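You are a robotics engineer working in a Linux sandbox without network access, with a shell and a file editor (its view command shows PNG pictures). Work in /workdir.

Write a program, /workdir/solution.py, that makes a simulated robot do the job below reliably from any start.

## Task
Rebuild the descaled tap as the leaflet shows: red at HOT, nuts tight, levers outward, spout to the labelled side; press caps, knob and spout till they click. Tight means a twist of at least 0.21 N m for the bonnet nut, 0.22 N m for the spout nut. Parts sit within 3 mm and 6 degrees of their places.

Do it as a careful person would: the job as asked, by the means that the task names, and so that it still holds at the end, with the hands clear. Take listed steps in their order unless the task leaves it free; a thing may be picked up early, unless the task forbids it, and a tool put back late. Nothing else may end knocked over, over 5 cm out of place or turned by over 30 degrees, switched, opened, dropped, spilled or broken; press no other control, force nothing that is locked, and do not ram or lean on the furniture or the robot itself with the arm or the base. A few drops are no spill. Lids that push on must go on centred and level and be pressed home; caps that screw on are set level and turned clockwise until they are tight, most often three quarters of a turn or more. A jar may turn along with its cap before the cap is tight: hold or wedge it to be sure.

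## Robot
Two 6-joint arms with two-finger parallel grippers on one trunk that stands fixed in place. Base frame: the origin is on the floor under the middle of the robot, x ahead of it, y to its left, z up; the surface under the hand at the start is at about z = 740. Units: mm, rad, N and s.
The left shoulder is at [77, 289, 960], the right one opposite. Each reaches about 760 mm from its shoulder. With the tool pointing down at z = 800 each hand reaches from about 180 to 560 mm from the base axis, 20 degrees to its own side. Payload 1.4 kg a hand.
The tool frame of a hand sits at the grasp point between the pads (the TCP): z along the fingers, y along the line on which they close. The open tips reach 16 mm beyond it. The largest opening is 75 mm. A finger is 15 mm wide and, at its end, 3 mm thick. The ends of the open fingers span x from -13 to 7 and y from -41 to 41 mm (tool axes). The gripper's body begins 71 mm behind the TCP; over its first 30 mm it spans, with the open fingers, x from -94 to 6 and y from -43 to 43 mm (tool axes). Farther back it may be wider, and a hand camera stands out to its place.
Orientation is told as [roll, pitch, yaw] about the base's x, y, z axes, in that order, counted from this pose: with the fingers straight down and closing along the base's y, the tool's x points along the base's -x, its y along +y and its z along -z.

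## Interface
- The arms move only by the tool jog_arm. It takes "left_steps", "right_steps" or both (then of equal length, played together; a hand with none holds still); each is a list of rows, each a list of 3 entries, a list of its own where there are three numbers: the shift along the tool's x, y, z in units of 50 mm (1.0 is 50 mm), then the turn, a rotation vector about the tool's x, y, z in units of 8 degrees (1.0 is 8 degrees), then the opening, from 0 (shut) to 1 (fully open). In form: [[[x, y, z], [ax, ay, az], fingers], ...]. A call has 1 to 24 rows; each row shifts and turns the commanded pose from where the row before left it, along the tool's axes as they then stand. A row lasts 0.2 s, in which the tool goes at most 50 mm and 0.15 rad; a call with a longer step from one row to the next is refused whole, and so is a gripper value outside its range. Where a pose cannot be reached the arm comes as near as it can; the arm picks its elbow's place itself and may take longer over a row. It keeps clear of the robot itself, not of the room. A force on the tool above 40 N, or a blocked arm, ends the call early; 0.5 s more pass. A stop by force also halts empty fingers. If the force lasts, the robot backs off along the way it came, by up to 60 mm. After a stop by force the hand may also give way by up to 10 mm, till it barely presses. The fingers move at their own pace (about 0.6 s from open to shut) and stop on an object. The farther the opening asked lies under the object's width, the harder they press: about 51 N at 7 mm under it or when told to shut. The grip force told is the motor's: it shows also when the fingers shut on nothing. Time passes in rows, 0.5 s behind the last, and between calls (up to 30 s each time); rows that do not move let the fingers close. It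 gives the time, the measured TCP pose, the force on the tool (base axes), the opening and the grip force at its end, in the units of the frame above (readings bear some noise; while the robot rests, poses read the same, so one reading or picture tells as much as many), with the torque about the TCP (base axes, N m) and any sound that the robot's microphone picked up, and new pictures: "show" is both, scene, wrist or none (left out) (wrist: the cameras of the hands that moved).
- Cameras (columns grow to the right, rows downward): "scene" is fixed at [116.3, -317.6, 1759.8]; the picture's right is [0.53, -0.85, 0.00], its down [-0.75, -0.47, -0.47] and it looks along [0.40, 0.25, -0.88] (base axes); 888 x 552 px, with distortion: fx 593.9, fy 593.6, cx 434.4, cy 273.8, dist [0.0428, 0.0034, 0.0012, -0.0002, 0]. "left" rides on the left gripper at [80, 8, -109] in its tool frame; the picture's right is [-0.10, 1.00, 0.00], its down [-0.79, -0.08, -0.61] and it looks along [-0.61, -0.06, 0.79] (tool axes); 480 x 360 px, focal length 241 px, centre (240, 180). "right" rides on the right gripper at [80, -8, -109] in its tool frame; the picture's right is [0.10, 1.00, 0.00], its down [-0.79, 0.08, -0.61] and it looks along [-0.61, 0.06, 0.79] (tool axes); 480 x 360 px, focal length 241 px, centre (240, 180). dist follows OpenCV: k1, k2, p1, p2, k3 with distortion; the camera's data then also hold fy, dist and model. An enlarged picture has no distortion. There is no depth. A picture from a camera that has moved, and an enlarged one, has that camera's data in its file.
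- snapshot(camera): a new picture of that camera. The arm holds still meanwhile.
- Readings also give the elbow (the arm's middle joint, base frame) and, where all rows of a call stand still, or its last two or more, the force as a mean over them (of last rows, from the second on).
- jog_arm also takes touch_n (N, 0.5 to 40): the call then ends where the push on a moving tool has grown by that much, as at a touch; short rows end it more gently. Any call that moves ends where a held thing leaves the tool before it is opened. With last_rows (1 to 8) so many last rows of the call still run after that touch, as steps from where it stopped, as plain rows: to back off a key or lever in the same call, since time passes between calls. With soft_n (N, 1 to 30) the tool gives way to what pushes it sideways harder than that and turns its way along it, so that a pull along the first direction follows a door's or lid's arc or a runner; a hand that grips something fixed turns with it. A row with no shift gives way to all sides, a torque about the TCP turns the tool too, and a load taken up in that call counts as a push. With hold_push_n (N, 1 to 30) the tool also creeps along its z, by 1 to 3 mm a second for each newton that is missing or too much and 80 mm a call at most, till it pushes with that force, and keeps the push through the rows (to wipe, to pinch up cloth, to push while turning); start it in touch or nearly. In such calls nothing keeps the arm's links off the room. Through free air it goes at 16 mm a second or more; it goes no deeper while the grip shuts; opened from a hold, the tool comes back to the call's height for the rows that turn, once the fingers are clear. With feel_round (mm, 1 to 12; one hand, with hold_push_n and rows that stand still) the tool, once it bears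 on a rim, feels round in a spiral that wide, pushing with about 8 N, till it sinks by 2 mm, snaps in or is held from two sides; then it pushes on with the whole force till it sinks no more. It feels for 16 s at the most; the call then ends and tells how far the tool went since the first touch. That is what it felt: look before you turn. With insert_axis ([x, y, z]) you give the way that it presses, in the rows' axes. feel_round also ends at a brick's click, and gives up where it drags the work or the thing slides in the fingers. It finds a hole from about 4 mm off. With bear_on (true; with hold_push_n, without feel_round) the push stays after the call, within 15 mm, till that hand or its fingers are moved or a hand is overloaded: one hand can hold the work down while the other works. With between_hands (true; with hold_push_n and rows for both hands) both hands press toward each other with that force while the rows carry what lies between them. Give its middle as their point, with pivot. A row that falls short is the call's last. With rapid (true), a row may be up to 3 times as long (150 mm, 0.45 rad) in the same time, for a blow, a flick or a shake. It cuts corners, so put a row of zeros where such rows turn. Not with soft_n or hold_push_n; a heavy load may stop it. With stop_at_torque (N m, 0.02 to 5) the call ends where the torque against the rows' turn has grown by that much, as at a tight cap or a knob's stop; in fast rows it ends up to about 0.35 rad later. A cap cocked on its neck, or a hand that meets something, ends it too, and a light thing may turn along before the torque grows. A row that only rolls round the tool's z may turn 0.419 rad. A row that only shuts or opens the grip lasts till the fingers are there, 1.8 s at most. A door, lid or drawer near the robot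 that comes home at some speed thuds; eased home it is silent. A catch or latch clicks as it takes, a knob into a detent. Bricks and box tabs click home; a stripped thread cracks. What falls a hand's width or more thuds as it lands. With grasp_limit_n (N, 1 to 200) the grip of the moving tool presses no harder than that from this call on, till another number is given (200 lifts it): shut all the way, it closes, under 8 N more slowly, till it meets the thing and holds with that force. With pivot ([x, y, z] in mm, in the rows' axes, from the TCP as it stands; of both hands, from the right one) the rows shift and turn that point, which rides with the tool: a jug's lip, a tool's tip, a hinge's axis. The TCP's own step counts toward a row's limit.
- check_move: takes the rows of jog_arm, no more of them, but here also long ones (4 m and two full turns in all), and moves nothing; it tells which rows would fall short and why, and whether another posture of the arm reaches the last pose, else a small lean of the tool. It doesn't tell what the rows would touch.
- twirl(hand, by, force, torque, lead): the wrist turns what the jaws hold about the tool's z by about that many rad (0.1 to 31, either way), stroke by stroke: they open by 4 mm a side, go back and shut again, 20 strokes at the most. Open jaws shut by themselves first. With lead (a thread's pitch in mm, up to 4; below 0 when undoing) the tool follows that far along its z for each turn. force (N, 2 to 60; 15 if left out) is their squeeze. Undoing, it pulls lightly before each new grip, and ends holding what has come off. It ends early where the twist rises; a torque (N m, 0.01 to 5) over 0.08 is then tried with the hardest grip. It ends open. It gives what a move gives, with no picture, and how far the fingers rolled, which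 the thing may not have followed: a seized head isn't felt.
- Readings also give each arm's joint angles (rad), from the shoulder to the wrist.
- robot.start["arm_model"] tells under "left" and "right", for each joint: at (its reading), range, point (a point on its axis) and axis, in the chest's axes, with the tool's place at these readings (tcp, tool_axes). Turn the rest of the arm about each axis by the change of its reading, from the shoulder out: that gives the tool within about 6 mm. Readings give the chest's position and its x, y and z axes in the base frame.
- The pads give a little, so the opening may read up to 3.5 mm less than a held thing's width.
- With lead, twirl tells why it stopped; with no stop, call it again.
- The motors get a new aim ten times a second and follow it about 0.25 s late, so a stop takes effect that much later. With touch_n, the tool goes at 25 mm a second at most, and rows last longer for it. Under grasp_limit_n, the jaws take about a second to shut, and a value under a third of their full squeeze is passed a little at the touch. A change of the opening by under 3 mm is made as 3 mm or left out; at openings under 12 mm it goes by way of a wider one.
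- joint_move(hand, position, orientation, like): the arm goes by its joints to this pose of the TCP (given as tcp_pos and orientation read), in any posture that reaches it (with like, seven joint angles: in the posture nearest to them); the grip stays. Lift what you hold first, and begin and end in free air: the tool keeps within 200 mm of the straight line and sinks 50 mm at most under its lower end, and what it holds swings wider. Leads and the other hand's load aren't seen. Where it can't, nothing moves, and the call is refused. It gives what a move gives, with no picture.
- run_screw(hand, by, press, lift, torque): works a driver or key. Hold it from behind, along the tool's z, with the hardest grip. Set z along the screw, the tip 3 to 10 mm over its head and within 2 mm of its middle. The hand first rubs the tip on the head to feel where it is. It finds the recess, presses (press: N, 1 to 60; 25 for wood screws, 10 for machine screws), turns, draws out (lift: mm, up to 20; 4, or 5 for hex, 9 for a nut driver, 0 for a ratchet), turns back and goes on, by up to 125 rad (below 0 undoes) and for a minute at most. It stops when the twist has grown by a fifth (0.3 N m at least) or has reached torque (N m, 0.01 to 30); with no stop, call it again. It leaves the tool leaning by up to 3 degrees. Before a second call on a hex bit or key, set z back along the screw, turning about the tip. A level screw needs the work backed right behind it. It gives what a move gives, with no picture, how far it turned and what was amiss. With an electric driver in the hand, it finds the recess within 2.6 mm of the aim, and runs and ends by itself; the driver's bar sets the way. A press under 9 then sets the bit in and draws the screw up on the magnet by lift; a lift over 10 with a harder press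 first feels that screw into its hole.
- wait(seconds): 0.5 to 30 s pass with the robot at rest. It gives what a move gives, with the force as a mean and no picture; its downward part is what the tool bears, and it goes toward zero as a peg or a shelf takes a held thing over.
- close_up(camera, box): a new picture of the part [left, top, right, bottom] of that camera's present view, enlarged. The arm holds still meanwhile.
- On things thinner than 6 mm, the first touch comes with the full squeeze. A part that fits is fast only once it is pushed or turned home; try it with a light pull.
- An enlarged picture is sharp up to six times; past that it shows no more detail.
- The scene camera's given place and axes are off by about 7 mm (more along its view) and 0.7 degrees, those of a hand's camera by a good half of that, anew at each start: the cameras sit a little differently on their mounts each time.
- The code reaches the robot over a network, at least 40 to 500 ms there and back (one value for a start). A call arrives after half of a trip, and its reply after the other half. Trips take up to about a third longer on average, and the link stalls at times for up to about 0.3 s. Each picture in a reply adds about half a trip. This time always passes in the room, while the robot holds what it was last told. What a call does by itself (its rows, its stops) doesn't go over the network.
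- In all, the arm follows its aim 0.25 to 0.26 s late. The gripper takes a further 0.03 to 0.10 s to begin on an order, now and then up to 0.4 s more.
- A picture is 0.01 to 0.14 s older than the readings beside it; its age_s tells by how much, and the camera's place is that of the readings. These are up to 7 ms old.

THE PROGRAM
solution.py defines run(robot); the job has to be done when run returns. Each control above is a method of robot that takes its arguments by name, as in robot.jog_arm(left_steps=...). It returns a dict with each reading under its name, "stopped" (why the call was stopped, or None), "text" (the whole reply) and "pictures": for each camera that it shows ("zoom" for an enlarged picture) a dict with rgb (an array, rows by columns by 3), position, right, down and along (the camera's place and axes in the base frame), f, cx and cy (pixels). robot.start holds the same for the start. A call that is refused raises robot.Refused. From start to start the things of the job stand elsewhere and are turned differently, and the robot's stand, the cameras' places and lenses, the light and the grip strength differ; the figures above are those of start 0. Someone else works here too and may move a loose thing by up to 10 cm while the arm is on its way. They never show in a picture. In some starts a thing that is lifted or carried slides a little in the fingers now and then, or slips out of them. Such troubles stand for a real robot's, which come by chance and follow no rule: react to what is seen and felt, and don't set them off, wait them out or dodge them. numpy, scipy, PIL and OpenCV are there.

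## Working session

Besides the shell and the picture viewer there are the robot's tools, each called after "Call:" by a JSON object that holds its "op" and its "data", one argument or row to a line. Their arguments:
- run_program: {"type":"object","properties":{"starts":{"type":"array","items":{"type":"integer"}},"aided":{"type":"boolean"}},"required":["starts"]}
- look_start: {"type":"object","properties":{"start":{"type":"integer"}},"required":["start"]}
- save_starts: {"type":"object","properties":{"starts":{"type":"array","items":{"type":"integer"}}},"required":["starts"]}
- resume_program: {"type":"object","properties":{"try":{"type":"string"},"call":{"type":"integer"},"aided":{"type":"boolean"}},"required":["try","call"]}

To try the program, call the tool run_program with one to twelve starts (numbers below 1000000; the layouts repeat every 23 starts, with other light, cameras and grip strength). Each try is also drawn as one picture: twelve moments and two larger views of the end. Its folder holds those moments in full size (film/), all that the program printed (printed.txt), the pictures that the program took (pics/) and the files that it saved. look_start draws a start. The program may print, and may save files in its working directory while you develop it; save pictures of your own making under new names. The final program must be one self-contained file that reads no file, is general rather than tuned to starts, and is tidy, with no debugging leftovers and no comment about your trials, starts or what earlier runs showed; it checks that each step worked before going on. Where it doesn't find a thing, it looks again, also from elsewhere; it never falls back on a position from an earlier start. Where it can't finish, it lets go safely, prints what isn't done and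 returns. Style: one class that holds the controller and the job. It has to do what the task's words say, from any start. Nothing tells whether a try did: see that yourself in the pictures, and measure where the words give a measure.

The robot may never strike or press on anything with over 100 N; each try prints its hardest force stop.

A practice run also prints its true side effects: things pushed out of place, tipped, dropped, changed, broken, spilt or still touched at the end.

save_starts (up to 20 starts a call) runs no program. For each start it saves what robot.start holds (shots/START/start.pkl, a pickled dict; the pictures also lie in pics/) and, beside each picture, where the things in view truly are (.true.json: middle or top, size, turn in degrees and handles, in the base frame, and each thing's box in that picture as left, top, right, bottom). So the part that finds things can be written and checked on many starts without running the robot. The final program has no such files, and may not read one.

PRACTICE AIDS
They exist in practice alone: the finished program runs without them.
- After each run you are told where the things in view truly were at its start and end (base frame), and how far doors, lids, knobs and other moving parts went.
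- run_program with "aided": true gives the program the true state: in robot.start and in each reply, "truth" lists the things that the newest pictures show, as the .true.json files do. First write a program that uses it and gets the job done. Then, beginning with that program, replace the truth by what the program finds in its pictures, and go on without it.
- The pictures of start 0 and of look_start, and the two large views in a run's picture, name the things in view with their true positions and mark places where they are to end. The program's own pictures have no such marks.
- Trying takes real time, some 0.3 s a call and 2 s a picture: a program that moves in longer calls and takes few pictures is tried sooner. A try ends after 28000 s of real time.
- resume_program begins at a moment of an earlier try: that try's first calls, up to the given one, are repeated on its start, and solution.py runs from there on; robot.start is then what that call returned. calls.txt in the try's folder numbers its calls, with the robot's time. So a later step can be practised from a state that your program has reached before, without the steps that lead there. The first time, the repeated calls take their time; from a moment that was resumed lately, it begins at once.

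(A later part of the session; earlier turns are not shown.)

```bash
cd /workdir && sed -n 1,260p src/q_handle.py
```

```text
    # ------------------------------------------------------------------------------------------------------- measuring

    @staticmethod
    def extent(body):
        """The middle of a body, in its own frame, and the span that shows all of it."""
        points = skin(Record(pose=np.eye(4), solids=body.solids))
        return (points.min(0) + points.max(0)) / 2, norm(np.ptp(points, axis=0)) + 22

    @staticmethod
    def height(part):
        return part.pose[2, 3] - part.seat[2, 3]

    @staticmethod
    def off_centre(part):
        return norm((part.pose - part.seat)[:2, 3])

    @staticmethod
    def turned(part):
        return wrap(bearing(part.pose[:3, 0]) - bearing(part.seat[:3, 0]))

    def match(self, views, part, grid, turns, spread, others):
        """Finds a part in the views among the shifts and turns, and fits it.  Returns the matched share.  The spout is
        placed by its foot alone."""
        body = Record(pose=part.pose, solids=part.solids[:1] if part.name == 'spout' else part.solids)
        middle = self.extent(body)[0]
        blur = max(1.5, 0.4 * pixels_per_mm(views[0], apply(body.pose, middle)))
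        body.pose = search(views, body, grid, turns, blur, others)[1]
        share = refine(views, body, middle, spread, others)
        part.pose = body.pose
        self.note('match', views, [part], others, share)  # DEV
        return share

    @staticmethod
    def find_bow(views, spout, others):
        """Swings the spout's pose round its riser to where its bow shows.  Returns how well it does."""
        for reach, step, blur in (180, 2.5, 3), (3, 0.5, 1.5):
            bow = Record(pose=spout.pose, solids=spout.solids[2:])
            grid = shifts(both_ways(UP, 4, 0.8), both_ways(spout.pose[:3, 0], 1.6, 0.8))
            score, swung = search(views, bow, grid, both_ways(spout.pose[:3, 2], reach * DEG, step * DEG), blur, others)
            spout.pose = frame(spout.pose[:3, 3], swung[:3, :3])
        print('    bow', round(score, 2), round(bearing(spout.pose[:3, 0]) / DEG, 1))  # DEV
        return score

    def surroundings(self, part):
        """What may hide a standing part.  The rack is taken as a little lower, lest it seem to hide what stands on it."""
        return self.grippers() + [Record(pose=shifted(body.pose, -5 * UP), solids=body.solids) if body is self.rack else body
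                                  for body in self.bodies(part)]

    def sight_loose(self, arm, part, reach, least=0.55):
        """Measures a part at rest with a hand's camera.  Returns whether it is within reach mm of where it was.  Tall parts
        are seen from the side."""
        before, (middle, span), grid = part.pose, self.extent(part), level_grid(reach, 0.8)
        period = 2 * np.pi if tipping(before) % 180 else part.kind.period
        turns = both_ways(UP, min(period / 2, reach * DEG), 4 * DEG)
        lean = 0.02 if part.name == 'rod' or part.on_post else 0.001
        spread = [5, 5, 0.2 * reach, lean, lean, 0.1 if period else 1e-4]
        if part.name in ('rod', 'spout'):
            grid = shifts(both_ways(self.tool(arm)[:3, 1], reach, 0.4), both_ways(UP, reach / 2, 0.4))
        if part.name == 'rod':
            middle, span = part.kind.hold, 70
        elif part.name == 'spout':
            middle, span, turns, spread = STUB * UP, 50, UNTURNED, [0.3, 0.3, 0.3, 1e-4, 1e-4, 1e-4]
        view = self.look(arm, apply(before, middle), span + 2 * reach)
        if self.match([view], part, grid, turns, spread, self.surroundings(part)) > least:
            return True
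        part.pose = before
        return False

    def register(self, view, at):
        """Corrects the pose of an enlarged view by what is fast on the tap so far.  It tries shifts across the view
        first and, if these match poorly, also small turns and shifts along it."""
        fixed, others = self.landmarks()
        edges, (right, down, along) = outline(view, fixed, others), view.pose[:3, :3].T
        if len(edges) < 30:
            return
        grid, blur = shifts(both_ways(right, 8, 0.4), both_ways(down, 8, 0.4)), max(1.5, 0.3 * pixels_per_mm(view, at))
        steps = [np.r_[4 * a * along, 0.02 * (b * right + c * down)] for a, b, c in product((0, -1, 1), repeat=3)]
        fits = []
        for starts in steps[:1], steps[1:]:
            motions = np.vstack([grid @ motion(step, at) for step in starts]).reshape(len(starts), -1, 4, 4)
            scores = np.array([rate(view, edges[::len(edges) // 250 + 1], each, blur) for each in motions])
            for best in np.argsort(-scores.max(1))[:3]:
                fits.append(align([(view, edges)], at, [3, 3, 3, 0.01, 0.01, 0.01], (4, 3, 2, 1.5),
                                  motions[best, scores[best].argmax()]))
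            if fits[0][2] > 0.76:
                break
        moved, _, share = max(fits, key=lambda fit: fit[2])
        view.pose = inverse(moved) @ view.pose
        self.note('register', [view], fixed, others, share)  # DEV

    def locate_tool(self, arm, at, span):
        """Notes where a tool truly is, by what its camera shows of the tap round a point.  Returns that view."""
        view = self.look(arm, at, span)
        self.register(view, at)
        arm.seen = view.pose @ inverse(arm.mount)
        return view

    @staticmethod
    def sights(part):
        return [(apply(part.pose, [x, 0, z]), span) for x, z, span in part.kind.sights]

    def look_from_both(self, arm, part):
        """Views of a part at the tap from both hands, and what may hide it in them."""
        views, (first, *rest) = [], self.sights(part)
        for eye in arm, self.other(arm):
            views.append(self.locate_tool(eye, *first))
            for sight in rest:
                views.append(self.look(eye, *sight))
                views[-1].pose = views[-2].pose
        return views, [Record(pose=eye.seen, solids=fingers(eye.width)) for eye in self.arms] + self.bodies(part)

    def sight_held(self, arm, reach):
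        """Measures, from both hands, where the held part is over the tap.  Returns how high it is over its seat."""
        part, tool = arm.held, self.tool(arm)
        self.check_grip(arm)
        part.pose = tool @ part.grip
        views, others = self.look_from_both(arm, part)
        spread, fits = [2, 2, 2, 0.02, 0.02, 0.05 if part.kind.period else 1e-4], []
        yaws = both_ways(UP, 2 * reach * DEG * (part.name == 'lever'), 3 * DEG)
        for reach, turns in (reach, yaws), (12, both_ways(tool[:3, 1], 24 * DEG, 6 * DEG)):
            part.pose = arm.seen @ part.grip
            grid = shifts(*(both_ways(axis, limit, max(0.5, limit / 16)) for axis, limit in zip(tool[:3, :3].T, (reach, 2, reach))))
            share = self.match(views, part, grid, turns, spread, others)
            between = np.linalg.norm((apply(inverse(arm.seen), skin(part)) - PAD)[:, ::2], axis=1).min() < 8
            fits.append((between * share - 0.05 * len(fits), part.pose))
            if fits[0][0] > 0.72:
                break
        share, pose = max(fits, key=lambda fit: fit[0])
        print('    held', 'cam', difference(tool, arm.seen)[:3], 'grip change', difference(arm.seen @ part.grip, pose) * [1, 1, 1, 57, 57, 57], np.array([f[0] for f in fits]))  # DEV
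        if share >= 0.45:
            part.grip = inverse(arm.seen) @ pose
        part.pose = arm.seen @ part.grip
        if share < 0.45:
            raise Setback('it cannot be seen in the hand')
        return self.height(part)

    def sight_placed(self, arm, part, reach):
        """Measures, from both hands, a part that is on its post, within reach mm of the height at which it is thought to
        be.  Returns whether it was seen there."""
        views, others = self.look_from_both(arm, part)
        spread, fits = [1, 1, 2, 0.06, 0.06, 0.05 if part.kind.period else 1e-4], [(0.68, part.pose)]
        highest = part.kind.gates[0] - part.kind.seat
        heights = np.unique(np.clip(self.height(part) + both_ways(1, reach, 5), 0, highest))
        guesses = [part.pose] + [shifted(part.seat, height * UP) for height in heights]
        turns, grid = np.vstack([TIPPED, 1.7 * TIPPED[1:]]), shifts(both_ways(UP, 3, 0.5))
        if part.name == 'seal':
            guesses += [part.seat @ spin(yaw * DEG) @ HOOKED for yaw in range(0, 360, 20)]
            turns = np.vstack([turns, 2.8 * TIPPED[1:]])
        elif part.name == 'bonnet nut':
            turns = both_ways(UP, 30 * DEG, 5 * DEG)
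        elif part.name == 'lever':
            guesses, turns = [part.seat @ DROOP, part.seat, part.pose], both_ways(UP, 90 * DEG, 2 * DEG)
        elif part.name == 'rod':
            turns = level_grid(4.9, 1.2)[:, :3, 3] * DEG
        elif part.name == 'knob':
            turns, grid = UNTURNED, shifts(*(both_ways(axis, 6, 0.6) for axis in np.eye(3)))
        elif part.name == 'spout':
            guesses, turns, spread = guesses[1:], UNTURNED, [0.3, 0.3, 2, 0.005, 0.005, 1e-4]
        for guess in guesses:
            part.pose = guess
            share = self.match(views, part, grid, turns, spread, others)
            if -2 < self.height(part) < highest + 3 and self.off_centre(part) < 9:
                fits.append((share - 0.1 * (part.name in SOFT), part.pose))
                if share > 0.87:
                    break
        share, part.pose = max(fits, key=lambda fit: fit[0])
        print('    placed', difference(part.seat, part.pose) * [1, 1, 1, 57, 57, 57], np.array([f[0] for f in fits[1:]] + [0]))  # DEV
        return share > fits[0][0] and (part.name != 'spout' or self.find_bow(views, part, others) > 0.3)

    def sight_washer(self, arm, part):
        """Looks down into a post.  Returns whether grey rubber shows at its bottom, with bare brass above."""
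        at = self.over_seat(part, 75)[:3, 3]
        yaw = bearing(at - arm.points[0])
        self.travel(arm, self.raised(arm, frame(at - 10 * unit((at - arm.points[0]) * [1, 1, 0]) + 125 * UP, leaning(20 * DEG, yaw)), 0))
        view = self.locate_tool(arm, at, 60)

        def warmth_of(*circles):
            points = apply(part.seat, np.vstack([circle(r, z)[:, :3] for r, z in circles]))
            return warmth(view, points[~hidden(points, view.pose[:3, 3], [self.tap])])

        rim, wall, bottom = warmth_of((11.3, 24.1)), warmth_of((8.6, 15), (8.6, 18)), warmth_of((5.5, 10), (6.5, 10))
        print('    washer', rim, wall, bottom, view.pose[:3, 3] - at)  # DEV
        self.note('bore', [view], [Record(pose=part.seat, solids=part.solids)], [self.tap], bottom)  # DEV
        return bottom < 0.35 * rim < wall

    def tip_height(self, arm):
        """How high the fingertips are, as the hand's camera sees it."""
        self.locate_tool(arm, apply(self.tool(arm), FINGERTIP) - 10 * UP, 100)
        return apply(arm.seen, FINGERTIP)[2]

    def sight_heading(self, arm, spout):
        """How far the spout, held by the foot of its bow, is turned counterclockwise from its place."""
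        view, across = self.locate_tool(arm, *self.sights(spout)[-1]), spout.seat[:3, 1]
        aside = (apply(arm.seen, FINGERTIP) - spout.seat[:3, 3]) @ across
        foot = spout.seat[:3, 3] + aside * across + self.height(spout) * UP
        bow = Record(pose=frame(foot, turn((bearing(arm.seen[:3, 1]) + np.pi / 2) * UP)), solids=spout.solids[2:])
        score, spout.pose = search([view], bow, shifts(both_ways(UP, 3, 1)), both_ways(UP, 12 * DEG, 0.5 * DEG), 1.5,
                                   [Record(pose=arm.seen, solids=fingers(arm.width))])
        spout.pose = frame(foot, (spout.pose if score > 0.25 else bow.pose)[:3, :3])
        print('    heading', round(score, 2), round(aside, 1), round(self.turned(spout) / DEG, 1))  # DEV
        return self.turned(spout)

    # -------------------------------------------------------------------------------------------------------- handling

    def other(self, arm):
        return self.left if arm is self.right else self.right

    @staticmethod
    def way_out(part, tool):
        """The shift by which open fingers leave a part: upward, but not through the spout's bow."""
        return -65 * tool[:3, 2] if part.name == 'spout' else 40 * UP

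    @staticmethod
    def is_gripping(arm, part):
        return max(SOFT.get(part.name, part.width) - 6, 1.5) < arm.width < part.width + 9 and arm.grip > 1

    def check_grip(self, arm):
        if not self.is_gripping(arm, arm.held):
            raise Setback('it has slipped')

    def grasp(self, arm, part, grip):
        """Shuts the fingers on a part with the tool at grip, following the part to where it is seen."""
        relative, out, jaws = inverse(part.pose) @ grip, self.way_out(part, grip), self.jaws(part, part.pose, grip)
        self.make_room(arm, grip[:3, 3])
        arm.in_step, arm.opening, part.width = False, jaws.opening, jaws.width
        self.travel(arm, shifted(grip, out))
        for distance, reach in (1, 16), (0.35, 5), (0.07, 3):
            if distance < 1:
                self.expect(self.move(arm, shifted(part.pose @ relative, distance * out), 6))
            if not self.sight_loose(arm, part, reach, 0.55 if distance == 1 else 0.45):
                part.state = 'lost'
                raise Setback('it is not where it was')
            print('    take', distance, part.pose[:3, 3], difference(part.pose @ relative, self.tool(arm)) * [1, 1, 1, 57, 57, 57])  # DEV
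        self.settle(arm, part.pose @ relative, FINGERTIP, (1.0, 1.0, 0.7), 10)
        print('    settled', difference(part.pose @ relative, self.tool(arm)) * [1, 1, 1, 57, 57, 57])  # DEV
        self.set_fingers(arm, SOFT.get(part.name, 0), grasp_limit_n=part.kind.squeeze)
        print('    width', arm.width, arm.grip)  # DEV
        if not self.is_gripping(arm, part):
            raise Setback('the fingers missed it')
        if part.name in SOFT:
            part.solids = [squashed(SHAPES[part.name][0], (arm.width + 0.6) / part.kind.width)]
            part.pose = part.pose @ spin(bearing(self.tool(arm)[:3, 1] @ part.pose[:3, :3]) - np.pi / 2)
        part.grip = inverse(self.tool(arm)) @ part.pose
        part.grip[1, 3] -= apply(part.grip, jaws.hold)[1]
        part.sag = WEIGHTS.get(part.name, 0) * self.jacobian(arm, part.pose[:3, 3])[2] / STIFFNESS
        part.state, arm.held = 'held', part

    def lift(self, arm, height=40):
        self.expect(self.move(arm, self.raised(arm, shifted(self.tool(arm), height * UP), 0), 6))

    def carrying(self, arm, pose, grip):
        """The tool's pose that brings the held part to a pose; a round part is turned to suit the planned grip."""
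        tool = pose @ inverse(arm.held.grip)
        return tool if arm.held.kind.keyed else spin(bearing(grip[:3, 1]) - bearing(tool[:3, 1]), pose[:3, 3]) @ tool

    def let_go(self, arm, pose):
        """Leaves the held part at a pose.  Rubber is let spring back between the fingers."""
        part = arm.held
        self.ease(arm)
```

```bash
cd /workdir && sed -n 260,490p src/q_handle.py; cat src/q_screw.py src/q_swing.py
```

```text
        self.ease(arm)
        for opening in np.arange(arm.opening + 3.1, part.kind.width + 4, 3.1) if part.name in SOFT else ():
            self.set_fingers(arm, opening)
        self.set_fingers(arm, part.width + SPARE)
        part.pose, part.solids, part.state, arm.held = pose, SHAPES[part.name], 'loose', None
        self.expect(self.move(arm, self.raised(arm, shifted(self.tool(arm), self.way_out(part, self.tool(arm))), 0), 7))

    def put_down(self, arm, stop, grip):
        """Sets the held part on the table, with the tool turned as in the planned grip."""
        part = arm.held
        points = np.vstack([skin(Record(pose=grip @ part.grip, solids=part.solids)), apply(grip, TIP_CORNERS) - 1.5 * UP])
        tool = shifted(grip, (TABLE - points[:, 2].min()) * UP)
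        self.make_room(arm, stop[:3, 3])
        self.carry(arm, shifted(tool, 25 * UP))
        self.expect(self.move(arm, shifted(tool, 4 * UP), 6))
        aim = self.loaded(arm, self.lines(arm, [shifted(tool, -UP)], 10)[-1], 0.5, stop[:3, 3])
        self.expect(self.send(arm, [(arm.aim + aim) / 2, aim, aim, aim]))
        pose = self.tool(arm) @ part.grip
        yaw = bearing(pose[:3, 2] if tipping(stop) else pose[:3, 0])
        self.let_go(arm, resting(np.r_[pose[:2, 3], stop[2, 3]], yaw, tipping(stop)))

    def drag(self, part):
        """Draws a part that no grip reaches toward the nearer arm, with the fingertips on its top."""
        points, obstacles = skin(Record(pose=part.pose, solids=part.solids[:1])), self.obstacles(part)
        top = np.r_[points[:, :2].mean(0), points[:, 2].max()]
        arm = min(self.arms, key=lambda arm: norm(top - arm.points[0]))
        heading, tree, options = bearing(top - arm.points[0]), cKDTree(obstacles[:, :2]), []
        for tilt, swing, aside in product((20, 32, 44, 50), (0, -20, 20), range(-60, 61, 20)):
            pose = frame(top, leaning(tilt * DEG, heading + swing * DEG)) @ frame(-FINGERTIP)
            pulls = np.outer(np.linspace(0, -65, 6), turn((heading + aside * DEG) * UP)[:, 0])
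            if self.solve(arm, shifted(pose, 8 * UP)) is not None and self.gap(pose, obstacles, 0, 0) > 1:
                room = min(tree.query((top + pulls[1:])[:, :2])[0].min(), 35)
                options.append((abs(aside) / 10 + abs(swing) / 10 + tilt / 20 - room, pose, pulls))
        if not options or tipping(part.pose) % 180:
            raise Setback('no grip reaches it')
        _, pose, pulls = min(options, key=lambda option: option[0])
        relative, arm.opening = inverse(part.pose) @ pose, 0
        self.make_room(arm, top)
        self.travel(arm, self.raised(arm, shifted(pose, 35 * UP), 0))
        if self.sight_loose(arm, part, 16):
            pose = part.pose @ relative
            self.expect(self.move(arm, self.raised(arm, shifted(pose, 6 * UP), 0), 5))
            path = self.lines(arm, [shifted(pose, pull + 0.1 * pulls[1]) for pull in pulls], 5)
            aims = [self.led(arm, q, q - before) - 5 * self.jacobian(arm, top, q)[2] / STIFFNESS
                    for before, q in zip([arm.q, *path], path)]
            self.send(arm, aims + aims[-1:])
            self.ease(arm)
            self.lift(arm)
        part.state = 'lost'
        self.find_lost(top + pulls[-1])

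    # --------------------------------------------------------------------------------------------------------- fitting

    @staticmethod
    def over_seat(part, height):
        """A part's pose over its seat, with its bottom at a height over the table."""
        return shifted(part.seat, (height - part.kind.seat) * UP)

    def line_up(self, arm, gate):
        """Brings the held part to just over a gate, so that a dip of the shoulder takes it straight in.  Once it is on
        its post, that may keep it from getting there."""
        part = arm.held
        for attempt in range(3 if part.on_post else 12):
            dip = self.jacobian(arm, part.pose[:3, 3])[:3, SHOULDER]
            height = part.pose[2, 3] - TABLE - gate
            near = 1 < height < HOVER + 3
            goal = shifted(self.over_seat(part, gate), ((height if near else HOVER) + 1) * dip / dip[2] - UP)
            step = difference(part.pose, self.carrying(arm, goal, self.tool(arm)) @ part.grip)
            print('    line_up', gate, 'h %.1f' % height, step * [1, 1, 1, 57, 57, 57])  # DEV
            askew = norm(step[3:]) > (2 + 0.2 * attempt) * DEG
            if near and not askew and norm(step[:2]) < part.kind.play + 0.07 * attempt:
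                return
            point = (self.tool(arm) @ part.grip)[:3, 3]
            if askew or norm(step[:2]) > 4 or step[2] < -5 or height < 1.5:
                tool = motion(step, point) @ self.tool(arm)
                self.expect(self.follow(arm, self.lines(arm, [shifted(tool, max(8, -step[2]) * UP), shifted(tool, UP)], 4)))
            else:
                tool = shifted(self.tool(arm), 0.85 * step[:3])
            self.settle(arm, tool, part.grip[:3, 3], (0.4, 0.4, 2.0), 5)
            self.sight_held(arm, 3)
        if not part.on_post:
            raise Setback('it does not line up')

    def aim_at_rod(self, arm, knob):
        """The rod has play in its guide, so the knob goes to where the rod is seen."""
        rod = next(part for part in self.parts if part.name == 'rod')
        if not self.sight_placed(arm, rod, 0):
            raise Setback('the rod cannot be seen')
        knob.seat = frame([*apply(rod.pose, 90 * UP)[:2], knob.seat[2, 3]])

    def insert(self, arm, grip):
        """Takes the held part through its gates.  Pinched rubber does not fit: it is set down squarely on its post."""
        part, self.clicked = arm.held, False
        self.carry(arm, self.carrying(arm, self.over_seat(part, part.kind.gates[0] + 14), grip))
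        self.stand_by(self.other(arm))
        self.sight_held(arm, 8)
        for gate in part.kind.gates:
            depth = min(part.kind.entry, gate - part.kind.seat)
            for attempt in range(5):
                if part.name == 'knob':
                    self.aim_at_rod(arm, part)
                self.line_up(arm, gate)
                self.dip(arm, part.pose[2, 3] - TABLE - gate + depth)
                self.sight_held(arm, 7)
                print('    gate', gate, 'at %.1f' % (part.pose[2, 3] - TABLE - gate), difference(part.seat, part.pose) * [1, 1, 0, 57, 57, 0])  # DEV
                entered = part.pose[2, 3] - TABLE < gate - np.clip(0.4 * depth, 1, 2) or self.clicked
                if entered or part.name in SOFT and self.off_centre(part) < 0.9 + 0.15 * attempt:
                    break
                self.lift(arm, 12)
                self.sight_held(arm, 5)
            else:
                raise Setback('it does not go on')
            part.on_post = True

    def lower(self, arm, height):
        """Lets the held part slide down its post till it is at a height over its seat."""
        part = arm.held
        self.expect(self.move(arm, shifted(self.tool(arm), part.seat[:3, 3] + height * UP - part.pose[:3, 3]), 4))
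        part.pose = shifted(part.pose, (height - self.height(part)) * UP)

    def approach(self, arm, part, pose, out):
        """Takes the tool to a pose near a part on the tap, from a shift away, correcting it by what its camera sees."""
        self.stand_by(self.other(arm))
        self.travel(arm, self.raised(arm, shifted(pose, out), 0))
        for share in 0.4, 0, 0:
            self.locate_tool(arm, *self.sights(part)[-1])
            goal = self.tool(arm) @ inverse(arm.seen) @ shifted(pose, share * out)
            print('    approach', share, difference(self.tool(arm), goal) * [1, 1, 1, 57, 57, 57])  # DEV
            if norm((goal - self.tool(arm))[:3, 3]) > 6:
                self.expect(self.move(arm, goal, 6))
            else:
                self.settle(arm, goal, FINGERTIP, (0.6, 0.6, 2.0), 6, 0.5 * DEG)

    def press_spout(self, part):
        """Takes the spout by the foot of its bow, from above, swings it into line, and presses it home.  It cannot be
        turned once it has clicked."""
        arm, point = self.right, apply(part.seat, (STUB + RISER + self.height(part)) * UP)
        pose = frame(point + 7 * part.seat[:3, 0], leaning(22 * DEG, bearing(-part.seat[:3, 0]))) @ frame(-FINGERTIP)
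        arm.opening = 60
        self.approach(arm, part, spin(np.clip(self.turned(part), -STROKE / 2, STROKE / 2), point) @ pose, 70 * UP)
        try:
            self.set_fingers(arm, 0, grasp_limit_n=part.kind.squeeze)
            print('    width', arm.width, difference(pose, self.tool(arm)) * [1, 1, 1, 57, 57, 57])  # DEV
            if not self.is_gripping(arm, part):
                raise Setback('the fingers missed it')
            for attempt in range(6):
                if self.clicked or abs(self.sight_heading(arm, part)) < (0.7 + 0.15 * attempt) * DEG:
                    break
                self.twist(arm, self.tool(arm), point, 0, self.turned(part), 0)
            self.bear_down(arm, point, lambda: self.clicked, PUSHES[-2], True)
        finally:
            self.ease(arm)
            self.set_fingers(arm, 60)
            self.move(arm, self.raised(arm, shifted(self.tool(arm), 70 * UP), 0), 7)
        self.stand_by(arm)

    def bring_home(self, arm):
        """Presses the held part, which is on its post, into its seat.  The spout is only lowered: it is not in line yet."""
        part, clicking = arm.held, arm.held.name in CLICKING

        def home():
            return self.clicked or self.sight_held(arm, 7) < 0.8 and not clicking

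        if self.height(part) > 9 and part.name not in PUSHED:
            self.lower(arm, 4 if clicking else 1)
        if part.name != 'spout':
            self.bear_down(arm, part.pose[:3, 3], home, PUSHES[-2] if part.name in PUSHED else 11, clicking)

    def push_home(self, arm, part, limit):
        """Presses a part that stands on its post down with the fingertips.  A seal that sits askew would wedge, so it is
        only pressed on its high side, till it is level."""
        (opening, top), low_side = PUSHED[part.name], unit(part.pose[:3, 2] * [1, 1, 0])
        askew = part.name == 'seal' and lean_of(part.pose) > ASKEW

        def spot():
            return apply(part.pose, top * UP + askew * 11 * unit(part.pose[2, :3] * [1, 1, 0]))

        def home():
            if askew:
                return not self.sight_placed(arm, part, 0) or part.pose[:3, 2] @ low_side < 3 * DEG
            part.pose = shifted(part.seat, min(self.height(part), self.tip_height(arm) - part.seat[2, 3] - top) * UP)
            print('      tip at %.1f' % self.height(part))  # DEV
            return self.clicked or self.height(part) < 0.3 and part.name not in CLICKING

        arm.opening, point = 0 if askew else opening, spot()
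        turned = (leaning(tilt, bearing(point - arm.points[0])) for tilt in part.kind.tilts)
        poses = [frame(point + 10 * UP, rotation) @ frame(-FINGERTIP) for rotation in turned]
        strains = [self.strain(arm, [pose, shifted(pose, -25 * UP)], np.zeros((1, 3)), part.kind) for pose in poses]
        over = poses[np.argmin(np.maximum(strains, 1))]
        self.travel(arm, shifted(over, 15 * UP))
        self.expect(self.move(arm, over, 5))
        for attempt in range(7):
            if not self.sight_placed(arm, part, 0):
                return
            ahead, dip = 0 if askew else self.height(part) / 4, self.jacobian(arm, point)[:3, SHOULDER]
            step = spot() - apply(arm.seen, FINGERTIP) - ahead * UP
            aside = step - step[2] * dip / dip[2]
            print('    aim', aside, step[2])  # DEV
            if norm(aside) < 0.7 + 0.15 * attempt or attempt == 6:
                break
            self.settle(arm, shifted(self.tool(arm), 0.8 * aside), FINGERTIP, (0.4, 0.4, 2.0), 5)
        self.dip(arm, -step[2] - ahead - 1)
        self.bear_down(arm, point, home, limit, part.name in CLICKING)
        self.ease(arm)
        self.lift(arm, 25)

    def see_home(self, arm, part):
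        """Checks that a part which was let go of is in its seat, and presses it home if it is not.  A part that is down and
        has had two pushes of full force without a sound must have clicked unheard."""
        for attempt in range(8):
            if part.name == 'washer' and self.sight_washer(arm, part):
                return
            if not self.sight_placed(arm, part, 15):
                self.stand_by(arm)
                if not self.sight_placed(arm, part, 60):
                    part.state = 'lost'
                    raise Setback('it is not on its post')
            down = self.height(part) < 1.8 and lean_of(part.pose) < (8 if part.name == 'lever' else 5) * DEG
            if down and (self.clicked or attempt >= 2 or part.name not in CLICKING):
                return
            if part.name == 'spout':
                self.press_spout(part)
            elif part.name in PUSHED and not tipping(part.pose):
                self.push_home(arm, part, 8 + 3 * attempt if lean_of(part.pose) > ASKEW else PUSHES[-1])
            else:
                break
        part.jammed = True
        raise Setback('it does not go home')

    # -------------------------------------------------------------------------------------------------------- screwing

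    def arc(self, arm, pose, axis, start, end):
        """Joint readings that take the tool clockwise round an axis, between two angles from a pose."""
        path = [arm.q]
        for angle in np.linspace(start, end, int(abs(end - start) / (4 * DEG)) + 2):
            path.append(self.solve(arm, spin(-angle, axis) @ pose, path[-1]))
            if path[-1] is None:
                raise Setback('a pose is out of reach')
        return path[1:]

    def twist(self, arm, pose, axis, start, end, force=2, **options):
        """Turns what is held between two angles, bearing lightly on it.  Returns whether the torque stopped it."""
        path = self.arc(arm, pose, axis, start, end)
        aims = [self.led(arm, q, q - before) - force * self.jacobian(arm, axis, q)[2] / STIFFNESS
                for before, q in zip(path, path[1:])]
        stopped = self.send(arm, aims + aims[-1:], **options)
        print('    twist %.0f %.0f' % (start / DEG, end / DEG), arm.torque[2], arm.width, stopped or '')  # DEV
        if stopped and 'torque' not in stopped:
            self.expect(stopped)
        return bool(stopped)

    def screw(self, arm, grip):
        """Turns the held nut, stroke by stroke, till it is tight.  Strokes start at the heading of the planned grip."""
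        part = arm.held
        axis, idle, heights = (self.tool(arm) @ part.grip)[:3, 3], [], [self.height(part)]
        angle = min(wrap(bearing(grip[:3, 1]) - bearing(self.tool(arm)[:3, 1])), STROKE - 5 * DEG)
        pose = spin(angle, axis) @ self.tool(arm)
        for stroke in range(1, 61):
            stopped = self.twist(arm, pose, axis, angle, STROKE, stop_at_torque=0.25)
            if stopped:
                angle = wrap(bearing(pose[:3, 1]) - bearing(self.tool(arm)[:3, 1]))
            else:
                angle = STROKE
                idle.append(arm.torque[2])
            friction = np.median(idle[:5]) if idle else 0.15
            while arm.torque[2] - friction < TIGHT and angle < STROKE:
                self.twist(arm, pose, axis, angle, angle + 3 * DEG)
                angle += 3 * DEG
            tight = arm.torque[2] - friction >= TIGHT and self.is_gripping(arm, part)
            self.ease(arm)
            self.set_fingers(arm, part.kind.opening + 2)
            part.state, arm.held = 'loose', None
            if tight:
                return self.lift(arm)
            self.expect(self.follow(arm, self.arc(arm, shifted(pose, -2 * UP), axis, angle, 0)[::2] + self.arc(arm, shifted(pose, -2 * UP), axis, 0, 0)[:1]))
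            if stroke % 4 == 1:
                if not self.sight_placed(arm, part, 25):
                    raise Setback('it cannot be seen on its post')
                heights.append(self.height(part))
                pose, axis = shifted(pose, (heights[-1] - heights[-2]) * UP), axis + (heights[-1] - heights[-2]) * UP
                if len(heights) > 5 and heights[-1] > max(heights[-4] - 0.5, 1.0):
                    raise Setback('it does not take the thread')
            self.set_fingers(arm, 0, grasp_limit_n=part.kind.squeeze)
            angle = 0
        raise Setback('it does not get tight')

    # --------------------------------------------------------------------------------------------------- straightening

    @staticmethod
    def offset(part):
        """The level shift that takes a part's handle to its place."""
        point = HANDLES[part.name][0]
        return (apply(part.seat, point) - apply(part.pose, point)) * [1, 1, 0]

    def pinch(self, part):
        """How to nudge a part's handle toward its place by shutting the fingers: the arm, the tool's pose, the opening."""
        point, width, _ = HANDLES[part.name]
        now, step = apply(part.pose, point), self.offset(part)
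        across = step if part.name == 'knob' else part.pose[:3, 1]
        step = unit(across) * np.clip(step @ unit(across), -18, 18)
        jaws = Record(width=width, opening=width + 2 * norm(step) + (8 if part.name == 'knob' else 14))
        obstacles = self.obstacles(part)
        obstacles = obstacles[np.linalg.norm(obstacles[:, :2] - now[:2], axis=1) > 10]
        options = []
        for arm in self.arms:
            if (now[1] - self.tap.pose[1, 3]) * arm.side > -60:
                for aside in -105, -90, -75, 75, 90, 105:
                    yaw = bearing(across) + aside * DEG
                    swing = wrap(yaw - bearing(now - arm.points[0]))
                    for tilt in np.arange(8, 57, 8) * DEG if abs(swing) < 2 else ():
                        pose = frame(now + step, leaning(tilt, yaw)) @ frame(-FINGERTIP)
                        cost = self.strain(arm, [pose, shifted(pose, 40 * UP)], obstacles, jaws)
                        options.append((cost + swing ** 2 + (abs(aside) != 90) + (tilt / (30 * DEG) - 1) ** 2, arm, pose))
        cost, arm, pose = min(options, key=lambda option: option[0], default=(np.inf, None, None))
        if cost == np.inf:
            raise Setback('no grip reaches it')
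        return arm, pose, jaws.opening

    def nudge(self, part):
        """Shuts the fingers lightly round a part's handle, centred on where it is to go, and holds the hand there."""
        arm, pose, opening = self.pinch(part)
        arm.opening = opening
        try:
            self.approach(arm, part, pose, 40 * UP)
            q, before = arm.q, self.tool(arm)
            self.set_fingers(arm, 0, grasp_limit_n=15)
            for _ in range(6):
                print('    nudged', arm.width, apply(inverse(before) @ self.tool(arm), FINGERTIP) - FINGERTIP, arm.force)  # DEV
                if abs(apply(inverse(before) @ self.tool(arm), FINGERTIP)[1]) < 0.6:
                    break
                self.expect(self.send(arm, [arm.aim + share * (q - arm.q) for share in (0.5, 1, 1)]))
        finally:
            self.ease(arm)
            self.set_fingers(arm, opening)
            self.move(arm, self.raised(arm, shifted(self.tool(arm), 40 * UP), 0), 7)

    def straighten(self):
        """Sees to it that the levers point outward and the knob stands over its guide, as far as they are on.
        Returns the names of those that do not."""
        askew = []
        for part in self.parts:
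            if part.state != 'fitted' or part.name not in HANDLES:
                continue
            for attempt in range(ATTEMPTS + 1):
                try:
                    for arm in self.arms:
                        self.stand_by(arm)
                    seen = self.sight_placed(self.right, part, 0)
                    print('    straight?', part.name, seen, self.offset(part))  # DEV
                    if seen and norm(self.offset(part)) < HANDLES[part.name][2] * (1 + attempt / 20):
                        break
                    if seen and attempt < ATTEMPTS:
                        self.nudge(part)
                except Setback as setback:
                    print(f'{part.name}: {setback}')
            else:
                askew.append(part.name)
        return askew
```

```bash
cd /workdir && cat src/r_job.py src/z_run.py dev/mk.sh exp/full.py exp/lib.py dev/harness.py; sed -n 205,250p src/b_solids.py
```

```text
    # ------------------------------------------------------------------------------------------------------------ the job

    def prepare(self):
        self.find_tap()
        for arm in self.right, self.left:
            self.calibrate_from_above(arm)
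        self.hot_side = 1 if self.hot_side >= 0 else -1
        self.find_lost()
        for arm in self.left, self.right:
            self.calibrate_close_by(arm)
        save(self, 'cal')  # DEV

    def seat(self, name, post):
        side = post * self.hot_side
        place = [GUIDE if name in ('rod', 'knob') else 0, side * SIDE_POST, KINDS[name].seat]
        return self.tap.pose @ frame(place, turn((np.pi if name == 'spout' else side * np.pi / 2) * UP))

    def choose(self, name, colour, seat):
        """Of the loose parts of a kind, the one that is easiest to take to a seat; None if there is none to be found."""
        parts = [part for part in self.parts if (part.name, part.colour) == (name, colour)]
        if not any(part.state == 'loose' for part in parts):
            self.find_lost()
        parts = [part for part in parts if part.state == 'loose']
        if not parts:
            return None
        seating = self.grips(parts[0], seat, True)
        part = min(parts, key=lambda part: (np.inf if tipping(part.pose) else self.best_carry(self.grips(part, part.pose), seating)[0],
                                            part.pose[0, 3]))
        part.seat = seat
        return part

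    def best_grip(self, part, pose):
        """The arm and the tool's pose that are best for working on a part on its post."""
        grips = self.grips(part, pose, True)
        if not grips:
            raise Setback('no grip reaches it')
        return min(grips.values(), key=lambda grip: grip[0])[1:]

    def fetch(self, part):
        """Gets a part into a hand with a grip that suits its seat, by way of stops on the table if need be."""
        for _ in range(6):
            if part.state == 'lost':
                raise Setback('it cannot be found')
            if part.state == 'loose':
                taking, route = self.plan(part)
                if not route:
                    self.drag(part)
                    continue
                print('##', part.name, route[0].name, 'relay' if route[2] is not None else '', 'tipped', tipping(part.pose), part.tried[-1], 'yaw', round(bearing(taking[:3, 1]) / DEG - 90), round(bearing(route[1][:3, 1]) / DEG - 90), 'call', self.robot.n)  # DEV
                self.grasp(route[0], part, taking)
                part.route, part.on_post, part.jammed = route, False, False
                self.lift(route[0], 25)
            arm, leaving, stop = part.route
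            if stop is None:
                return
            self.put_down(arm, stop, leaving)
            part.tried = []
        raise Setback('no grip reaches it')

    def regrasp(self, part):
        """Takes hold of a part again that stands on its post."""
        arm, grip = self.best_grip(part, part.pose)
        slack = wrap(bearing(grip[:3, 1]) - bearing(part.pose[:3, 0]), STROKE) if part.name == 'bonnet nut' else 0
        self.grasp(arm, part, spin(-(slack % STROKE), part.pose[:3, 3]) @ grip)
        part.route, part.jammed = (arm, grip, None), False
        self.stand_by(self.other(arm))

    def unhook(self, part):
        """Takes a part that hangs askew on its post back to the table."""
        grips = self.turning_grips(part, part.pose)
        if not grips:
            raise Setback('no grip reaches it')
        _, arm, grip = min(grips.values(), key=lambda grip: grip[0])
        self.grasp(arm, part, grip)
        part.on_post = False
        self.lift(arm)
        self.check_grip(arm)
        self.set_aside(arm)

    def mount(self, part):
        """Takes a part on from wherever it is to its seat."""
        seat, nut = part.seat, 'nut' in part.name
        if part.on_post and tipping(part.pose):
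            self.unhook(part)
        if part.on_post and (part.name == 'spout' or not (nut or part.jammed)):
            return self.see_home(part.route[0], part)
        if part.on_post and (self.clicked or self.height(part) < (3.5 if nut else 1.8)):
            self.regrasp(part)
        else:
            self.fetch(part)
        arm, grip, _ = part.route
        if not part.on_post:
            try:
                self.insert(arm, grip)
            finally:
                part.seat = seat
        if nut:
            if self.height(part) > 12:
                self.lower(arm, 7)
            if self.sight_held(arm, 7) > 3.5:
                self.dip(arm, self.height(part) - 3)
                self.sight_held(arm, 7)
            self.screw(arm, grip)
        else:
            if part.name not in SOFT and not self.clicked:
                self.bring_home(arm)
            self.let_go(arm, part.pose)
        save(self, 'h%d' % self.robot.n)  # DEV
        self.see_home(arm, part)

    def set_aside(self, arm):
        """Stands the held part on a free spot."""
        part = arm.held
        part.pose = self.tool(arm) @ part.grip
        spot = self.free_spots(part)[0][0]
        self.put_down(arm, resting(spot), shifted(self.tool(arm), spot - part.pose[:3, 3]))

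    def recover(self, part, afresh):
        """After a setback: gets the hands clear, and finds out where the part is.  Afresh, it is not kept in the hand."""
        for arm in self.arms:
            arm.in_step = False
            if arm.held and not self.is_gripping(arm, arm.held):
                part.pose, part.solids, part.state, arm.held = self.tool(arm) @ part.grip, SHAPES[part.name], 'lost', None
            if arm.held and part.on_post:
                self.let_go(arm, self.tool(arm) @ part.grip)
            elif arm.post is None:
                if not arm.held:
                    self.set_fingers(arm, max(arm.width, part.kind.opening))
                clear = shifted(self.tool(arm), 40 * UP if arm.held else self.way_out(part, self.tool(arm)))
                self.move(arm, self.raised(arm, clear, 0), 6)
            if arm.held and afresh and part.name not in RACKED:
                self.set_aside(arm)
        last = part.pose[:3, 3]
        if part.state != 'held' and part.route and norm((last - part.seat[:3, 3])[:2]) < 30:
            for arm in sorted(self.arms, key=lambda arm: arm.post is not None):
                self.stand_by(arm)
            part.pose = part.seat
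            part.on_post = self.sight_placed(self.right, part, 60) or part.name == 'washer' and self.sight_washer(self.right, part)
            part.state = 'loose' if part.on_post else 'lost'
        if part.state == 'lost':
            part.on_post, part.pose, part.tried = False, frame(last), []
            self.find_lost(last)

    def fit(self, name, colour, post):
        """Does one step of the leaflet."""
        part, self.clicked = None, False
        if name == 'spout':
            self.parts[-1].state = 'lost'
        for attempt in range(ATTEMPTS):
            try:
                if part:
                    self.recover(part, attempt % 2 == 0)
                if not part or not (part.state == 'held' or part.on_post):
                    part = self.choose(name, colour, self.seat(name, post))
                if not part:
                    break
                self.mount(part)
            except Setback as setback:
                print(f'{name}: {setback}')
                save(self, 'f%d' % self.robot.n)  # DEV
                continue
            part.state = 'fitted'
            if name not in (*HANDLES, 'rod', 'spout'):
                part.pose = part.seat
            return
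        raise Setback(f'the {name} could not be fitted')

    def withdraw(self, arm):
        """Leaves what a hand still holds on its post or on the table, and takes the hand away."""
        arm.in_step, part = False, arm.held
        if part and (part.on_post or not self.is_gripping(arm, part)):
            self.let_go(arm, self.tool(arm) @ part.grip)
        elif part:
            self.set_aside(arm)
        elif arm.post is None:
            self.set_fingers(arm, min(arm.width + 16, 75))
        self.park(arm)

    def run(self):
        steps, askew = list(STEPS), []
        try:
            self.prepare()
            while steps:
                self.fit(*steps[0])
                steps.pop(0)
                askew = self.straighten()
                save(self, str(len(STEPS) - len(steps) - 1))  # DEV
        except Setback as setback:
            print(f'Stopped: {setback}.')
        for arm in sorted(self.arms, key=lambda arm: arm.post is not None):
            try:
                self.withdraw(arm)
            except Setback as setback:
                print(f'The {arm.name} hand could not be taken away: {setback}.')
        undone = [f'fit the {colour} {name}' if colour else f'fit a {name}' for name, colour, _ in steps]
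        undone += [f'straighten a {name}' for name in askew]
        print('Not done: ' + ', '.join(undone) + '.' if undone else 'The tap is rebuilt.')


def run(robot):
    TapBuilder(robot).run()
#!/bin/bash
# usage: mk.sh experiment.py   (no argument: final program)
cd /workdir
cat src/*.py > dev/core.py
if [ -n "$1" ]; then cat dev/core.py dev/harness.py "$@" > solution.py; else cat dev/core.py > solution.py; fi
python3 -m py_compile solution.py
def main(spy):
    TapBuilder(spy).run()
def slim(v): return Record(**{k:x for k,x in vars(v).items() if k not in('image','maps','rgb')})
_look=TapBuilder.look
def _counted(self,*a):
    v=_look(self,*a); v.pic=OUT['pics']=OUT.get('pics',-1)+1; v.n=self.robot.n; return v
TapBuilder.look=_counted
NOTES=[]
def _note(self,tag,views,bodies,others,share):
    for v in views:
        k=len(NOTES); e=outline(v,bodies,others)
        NOTES.append(dict(k=k,tag=tag,n=self.robot.n,name=getattr(bodies[-1],'name','tap'),share=share,view=slim(v),edges=e[:,:3].astype('f'),poses=[(getattr(x,'name','tap'),x.pose.copy()) for x in bodies],
            arms=[(self.tool(a),a.width) for a in self.arms]))
TapBuilder.note=_note; OUT['notes']=NOTES
def save(b,tag):
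    st=dict(n=b.robot.n,arms=[{k:v for k,v in vars(a).items() if k!='held'} for a in b.arms],held=[None if a.held is None else [p is a.held for p in b.parts].index(True) for a in b.arms],
      parts=[{**{k:v for k,v in vars(p).items() if k not in('solids','kind')},'route':p.route and (p.route[0].name,*p.route[1:])} for p in b.parts],tap=b.tap.pose,rack=b.rack and b.rack.pose,
      rest={k:v for k,v in vars(b).items() if k not in('robot','arms','left','right','parts','tap','rack','carry') and not callable(v)},start={k:v for k,v in b.robot.start.items()})
    pickle.dump(st,open('ck_%s.pkl'%tag,'wb')); print('== checkpoint',tag,'call',b.robot.n,'t',b.robot.last['t'])
def restore(spy,path):
    st=pickle.load(open(path,'rb')); now=spy.start; spy.n=st.get('n',0); spy.start=st['start']; b=TapBuilder(spy); vars(b).update(st['rest']); b.tap=Record(name='tap',pose=st['tap'],solids=tap_solids()); b.rack=Record(name='rack',pose=st['rack'],solids=rack_solids())
    b.parts=[Record(**{'on_post':p['state']=='fitted','jammed':False,'route':None,'tried':[],'sag':0.0,'width':KINDS[p['name']].width,**p},solids=SHAPES[p['name']],kind=KINDS[p['name']]) for p in st['parts']]
    for p in b.parts:
        if p.route: p.route=(getattr(b,p.route[0]),*p.route[1:])
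        if p.seat is not None:
            p.seat=p.seat.copy(); p.seat[2,3]=TABLE+p.kind.seat
            if p.state=='fitted' and p.name not in ('lever','rod','knob','spout'): p.pose=p.seat
    for a,d,h in zip(b.arms,st['arms'],st['held']): vars(a).update(d); a.held=None if h is None else b.parts[h]
    if 'left_tcp_pos' in now:
        for a in b.arms: b.read(a,now)
    return b
def snap(b,a,p,t,span=70):
    at=apply(p.seat,b.extent(p)[0]) if p.name not in SOFT else p.seat[:3,3]*[1,1,0]+[0,0,TABLE+76]
    for e in (a,b.other(a)): OUT.setdefault('v',[]).append((p.name+' '+t,slim(b.look(e,at,span))))

import pickle, time, traceback, os
np.set_printoptions(precision=2,suppress=True,linewidth=200)
class Spy:
    def __init__(s,robot): s.r=robot; s.start=robot.start; s.Refused=robot.Refused; s.log=[]; s.n=0; s.tag=None; s.last=robot.start
    def __getattr__(s,name):
        def f(**k):
            if s.last['t']>CAP: raise TimeoutError('cap')
            r=getattr(s.r,name)(**k); s.n+=1
            if 'left_tcp_pos' in r: s.last=r
            ex=[l for l in r.get('text','').split('\n') if l and not l.startswith(('left_','right_','chest','t:')) and 'joints allow' not in l and l!='taken' and 'stops so far' not in l and 'stopped in row' not in l and 'of its own' not in l and 'pics/' not in l and 'picture' not in l.lower()]
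            if ex or r.get('stopped'): print('   [%d]'%s.n,name,r.get('stopped') or '',ex)
            s.log.append(dict(n=s.n,name=name,args=k,tag=s.tag,reply={a:b for a,b in r.items() if a!='pictures'}))
            return r
        return f
OUT={}; CAP=4800
def run(robot):
    import sys,re as _re
    spy=Spy(robot); t0=time.time(); so=sys.stdout; sys.stdout=open('trace.txt','w',buffering=1)
    try: main(spy)
    except Exception: traceback.print_exc(file=sys.stdout)
    finally:
        sys.stdout.close(); sys.stdout=so; last=None; out=[]
        for l in open('trace.txt'):
            if l[0] not in ' #=' or l.startswith('  File'):
                l=l.strip()[:90]
                if l!=last: out.append(l)
                last=l
        print(' | '.join(out)[-600:])
        pickle.dump(dict(start={k:v for k,v in robot.start.items()},log=spy.log,out=OUT),open('log.pkl','wb')); print('calls',spy.n,'sim t',spy.last['t'],'real',round(time.time()-t0),'cpu',round(time.process_time()))
    return edges[~hidden(edges[:, :3], eye, [*bodies, *others])]


def edge_maps(view, blur):
    """How much each pixel looks like an edge, for eight directions of its normal."""
    blur = max(1.0, round(2 * blur) / 2)
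    if blur not in view.maps:
        gx, gy = (cv2.Sobel(view.image, cv2.CV_32F, *way) / 8 for way in ((1, 0), (0, 1)))
        across = [np.linalg.norm(gx * np.cos(a) + gy * np.sin(a), axis=2) for a in np.arange(8, dtype='f') * np.pi / 8]
        maps = [np.maximum(across[i] - 1.5 * across[(i + 4) % 8] - view.noise, 0) for i in range(8)]
        view.maps[blur] = np.stack([cv2.GaussianBlur(m / (m + 3), (0, 0), blur) for m in maps]) * np.hypot(1, blur / 1.5)
        view.maps[blur][:, [0, -1]] = view.maps[blur][:, :, [0, -1]] = 0
    return view.maps[blur]


def rate(view, edges, motions, blur):
    """How well the edges match the picture after each of the motions."""
    maps = edge_maps(view, blur)
    normal = normals(view, edges)
    direction = np.round(np.arctan2(normal[:, 1], normal[:, 0]) / np.pi * 8).astype(int) % 8
    moved = edges[:, :3] @ motions[:, :3, :3].transpose(0, 2, 1) + motions[:, None, :3, 3]
    pixels = np.clip(project(view, moved) + 0.5, 0, [maps.shape[2] - 1, maps.shape[1] - 1]).astype(int)
    return maps[direction, pixels[..., 1], pixels[..., 0]].mean(1)


def colour_at(view, points):
    """The logarithm of the colour that most of these points have in a view."""
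    pixels = project(view, points)
    pixels = np.round(pixels[in_picture(view, pixels)]).astype(int)
    return np.log(np.median(view.rgb[pixels[:, 1], pixels[:, 0]], axis=0) + 3) if len(pixels) else np.zeros(3)


def warmth(view, points):
    red, _, blue = colour_at(view, points)
    return red - blue


def tint(view, body, others):
    """The colour of a body against that of what it rests on."""
    points, eye = skin(body), view.pose[:3, 3]
    low, high = points.min(0), points.max(0)
    around = circle((high - low)[:2].max() * 0.58 + 7, low[2])[:, :3] + (low + high) / 2 * [1, 1, 0]
    return colour_at(view, points[~hidden(points, eye, [body, *others])]) - colour_at(view, around)


def nearest_edges(view, pixels, normal, reach):
```

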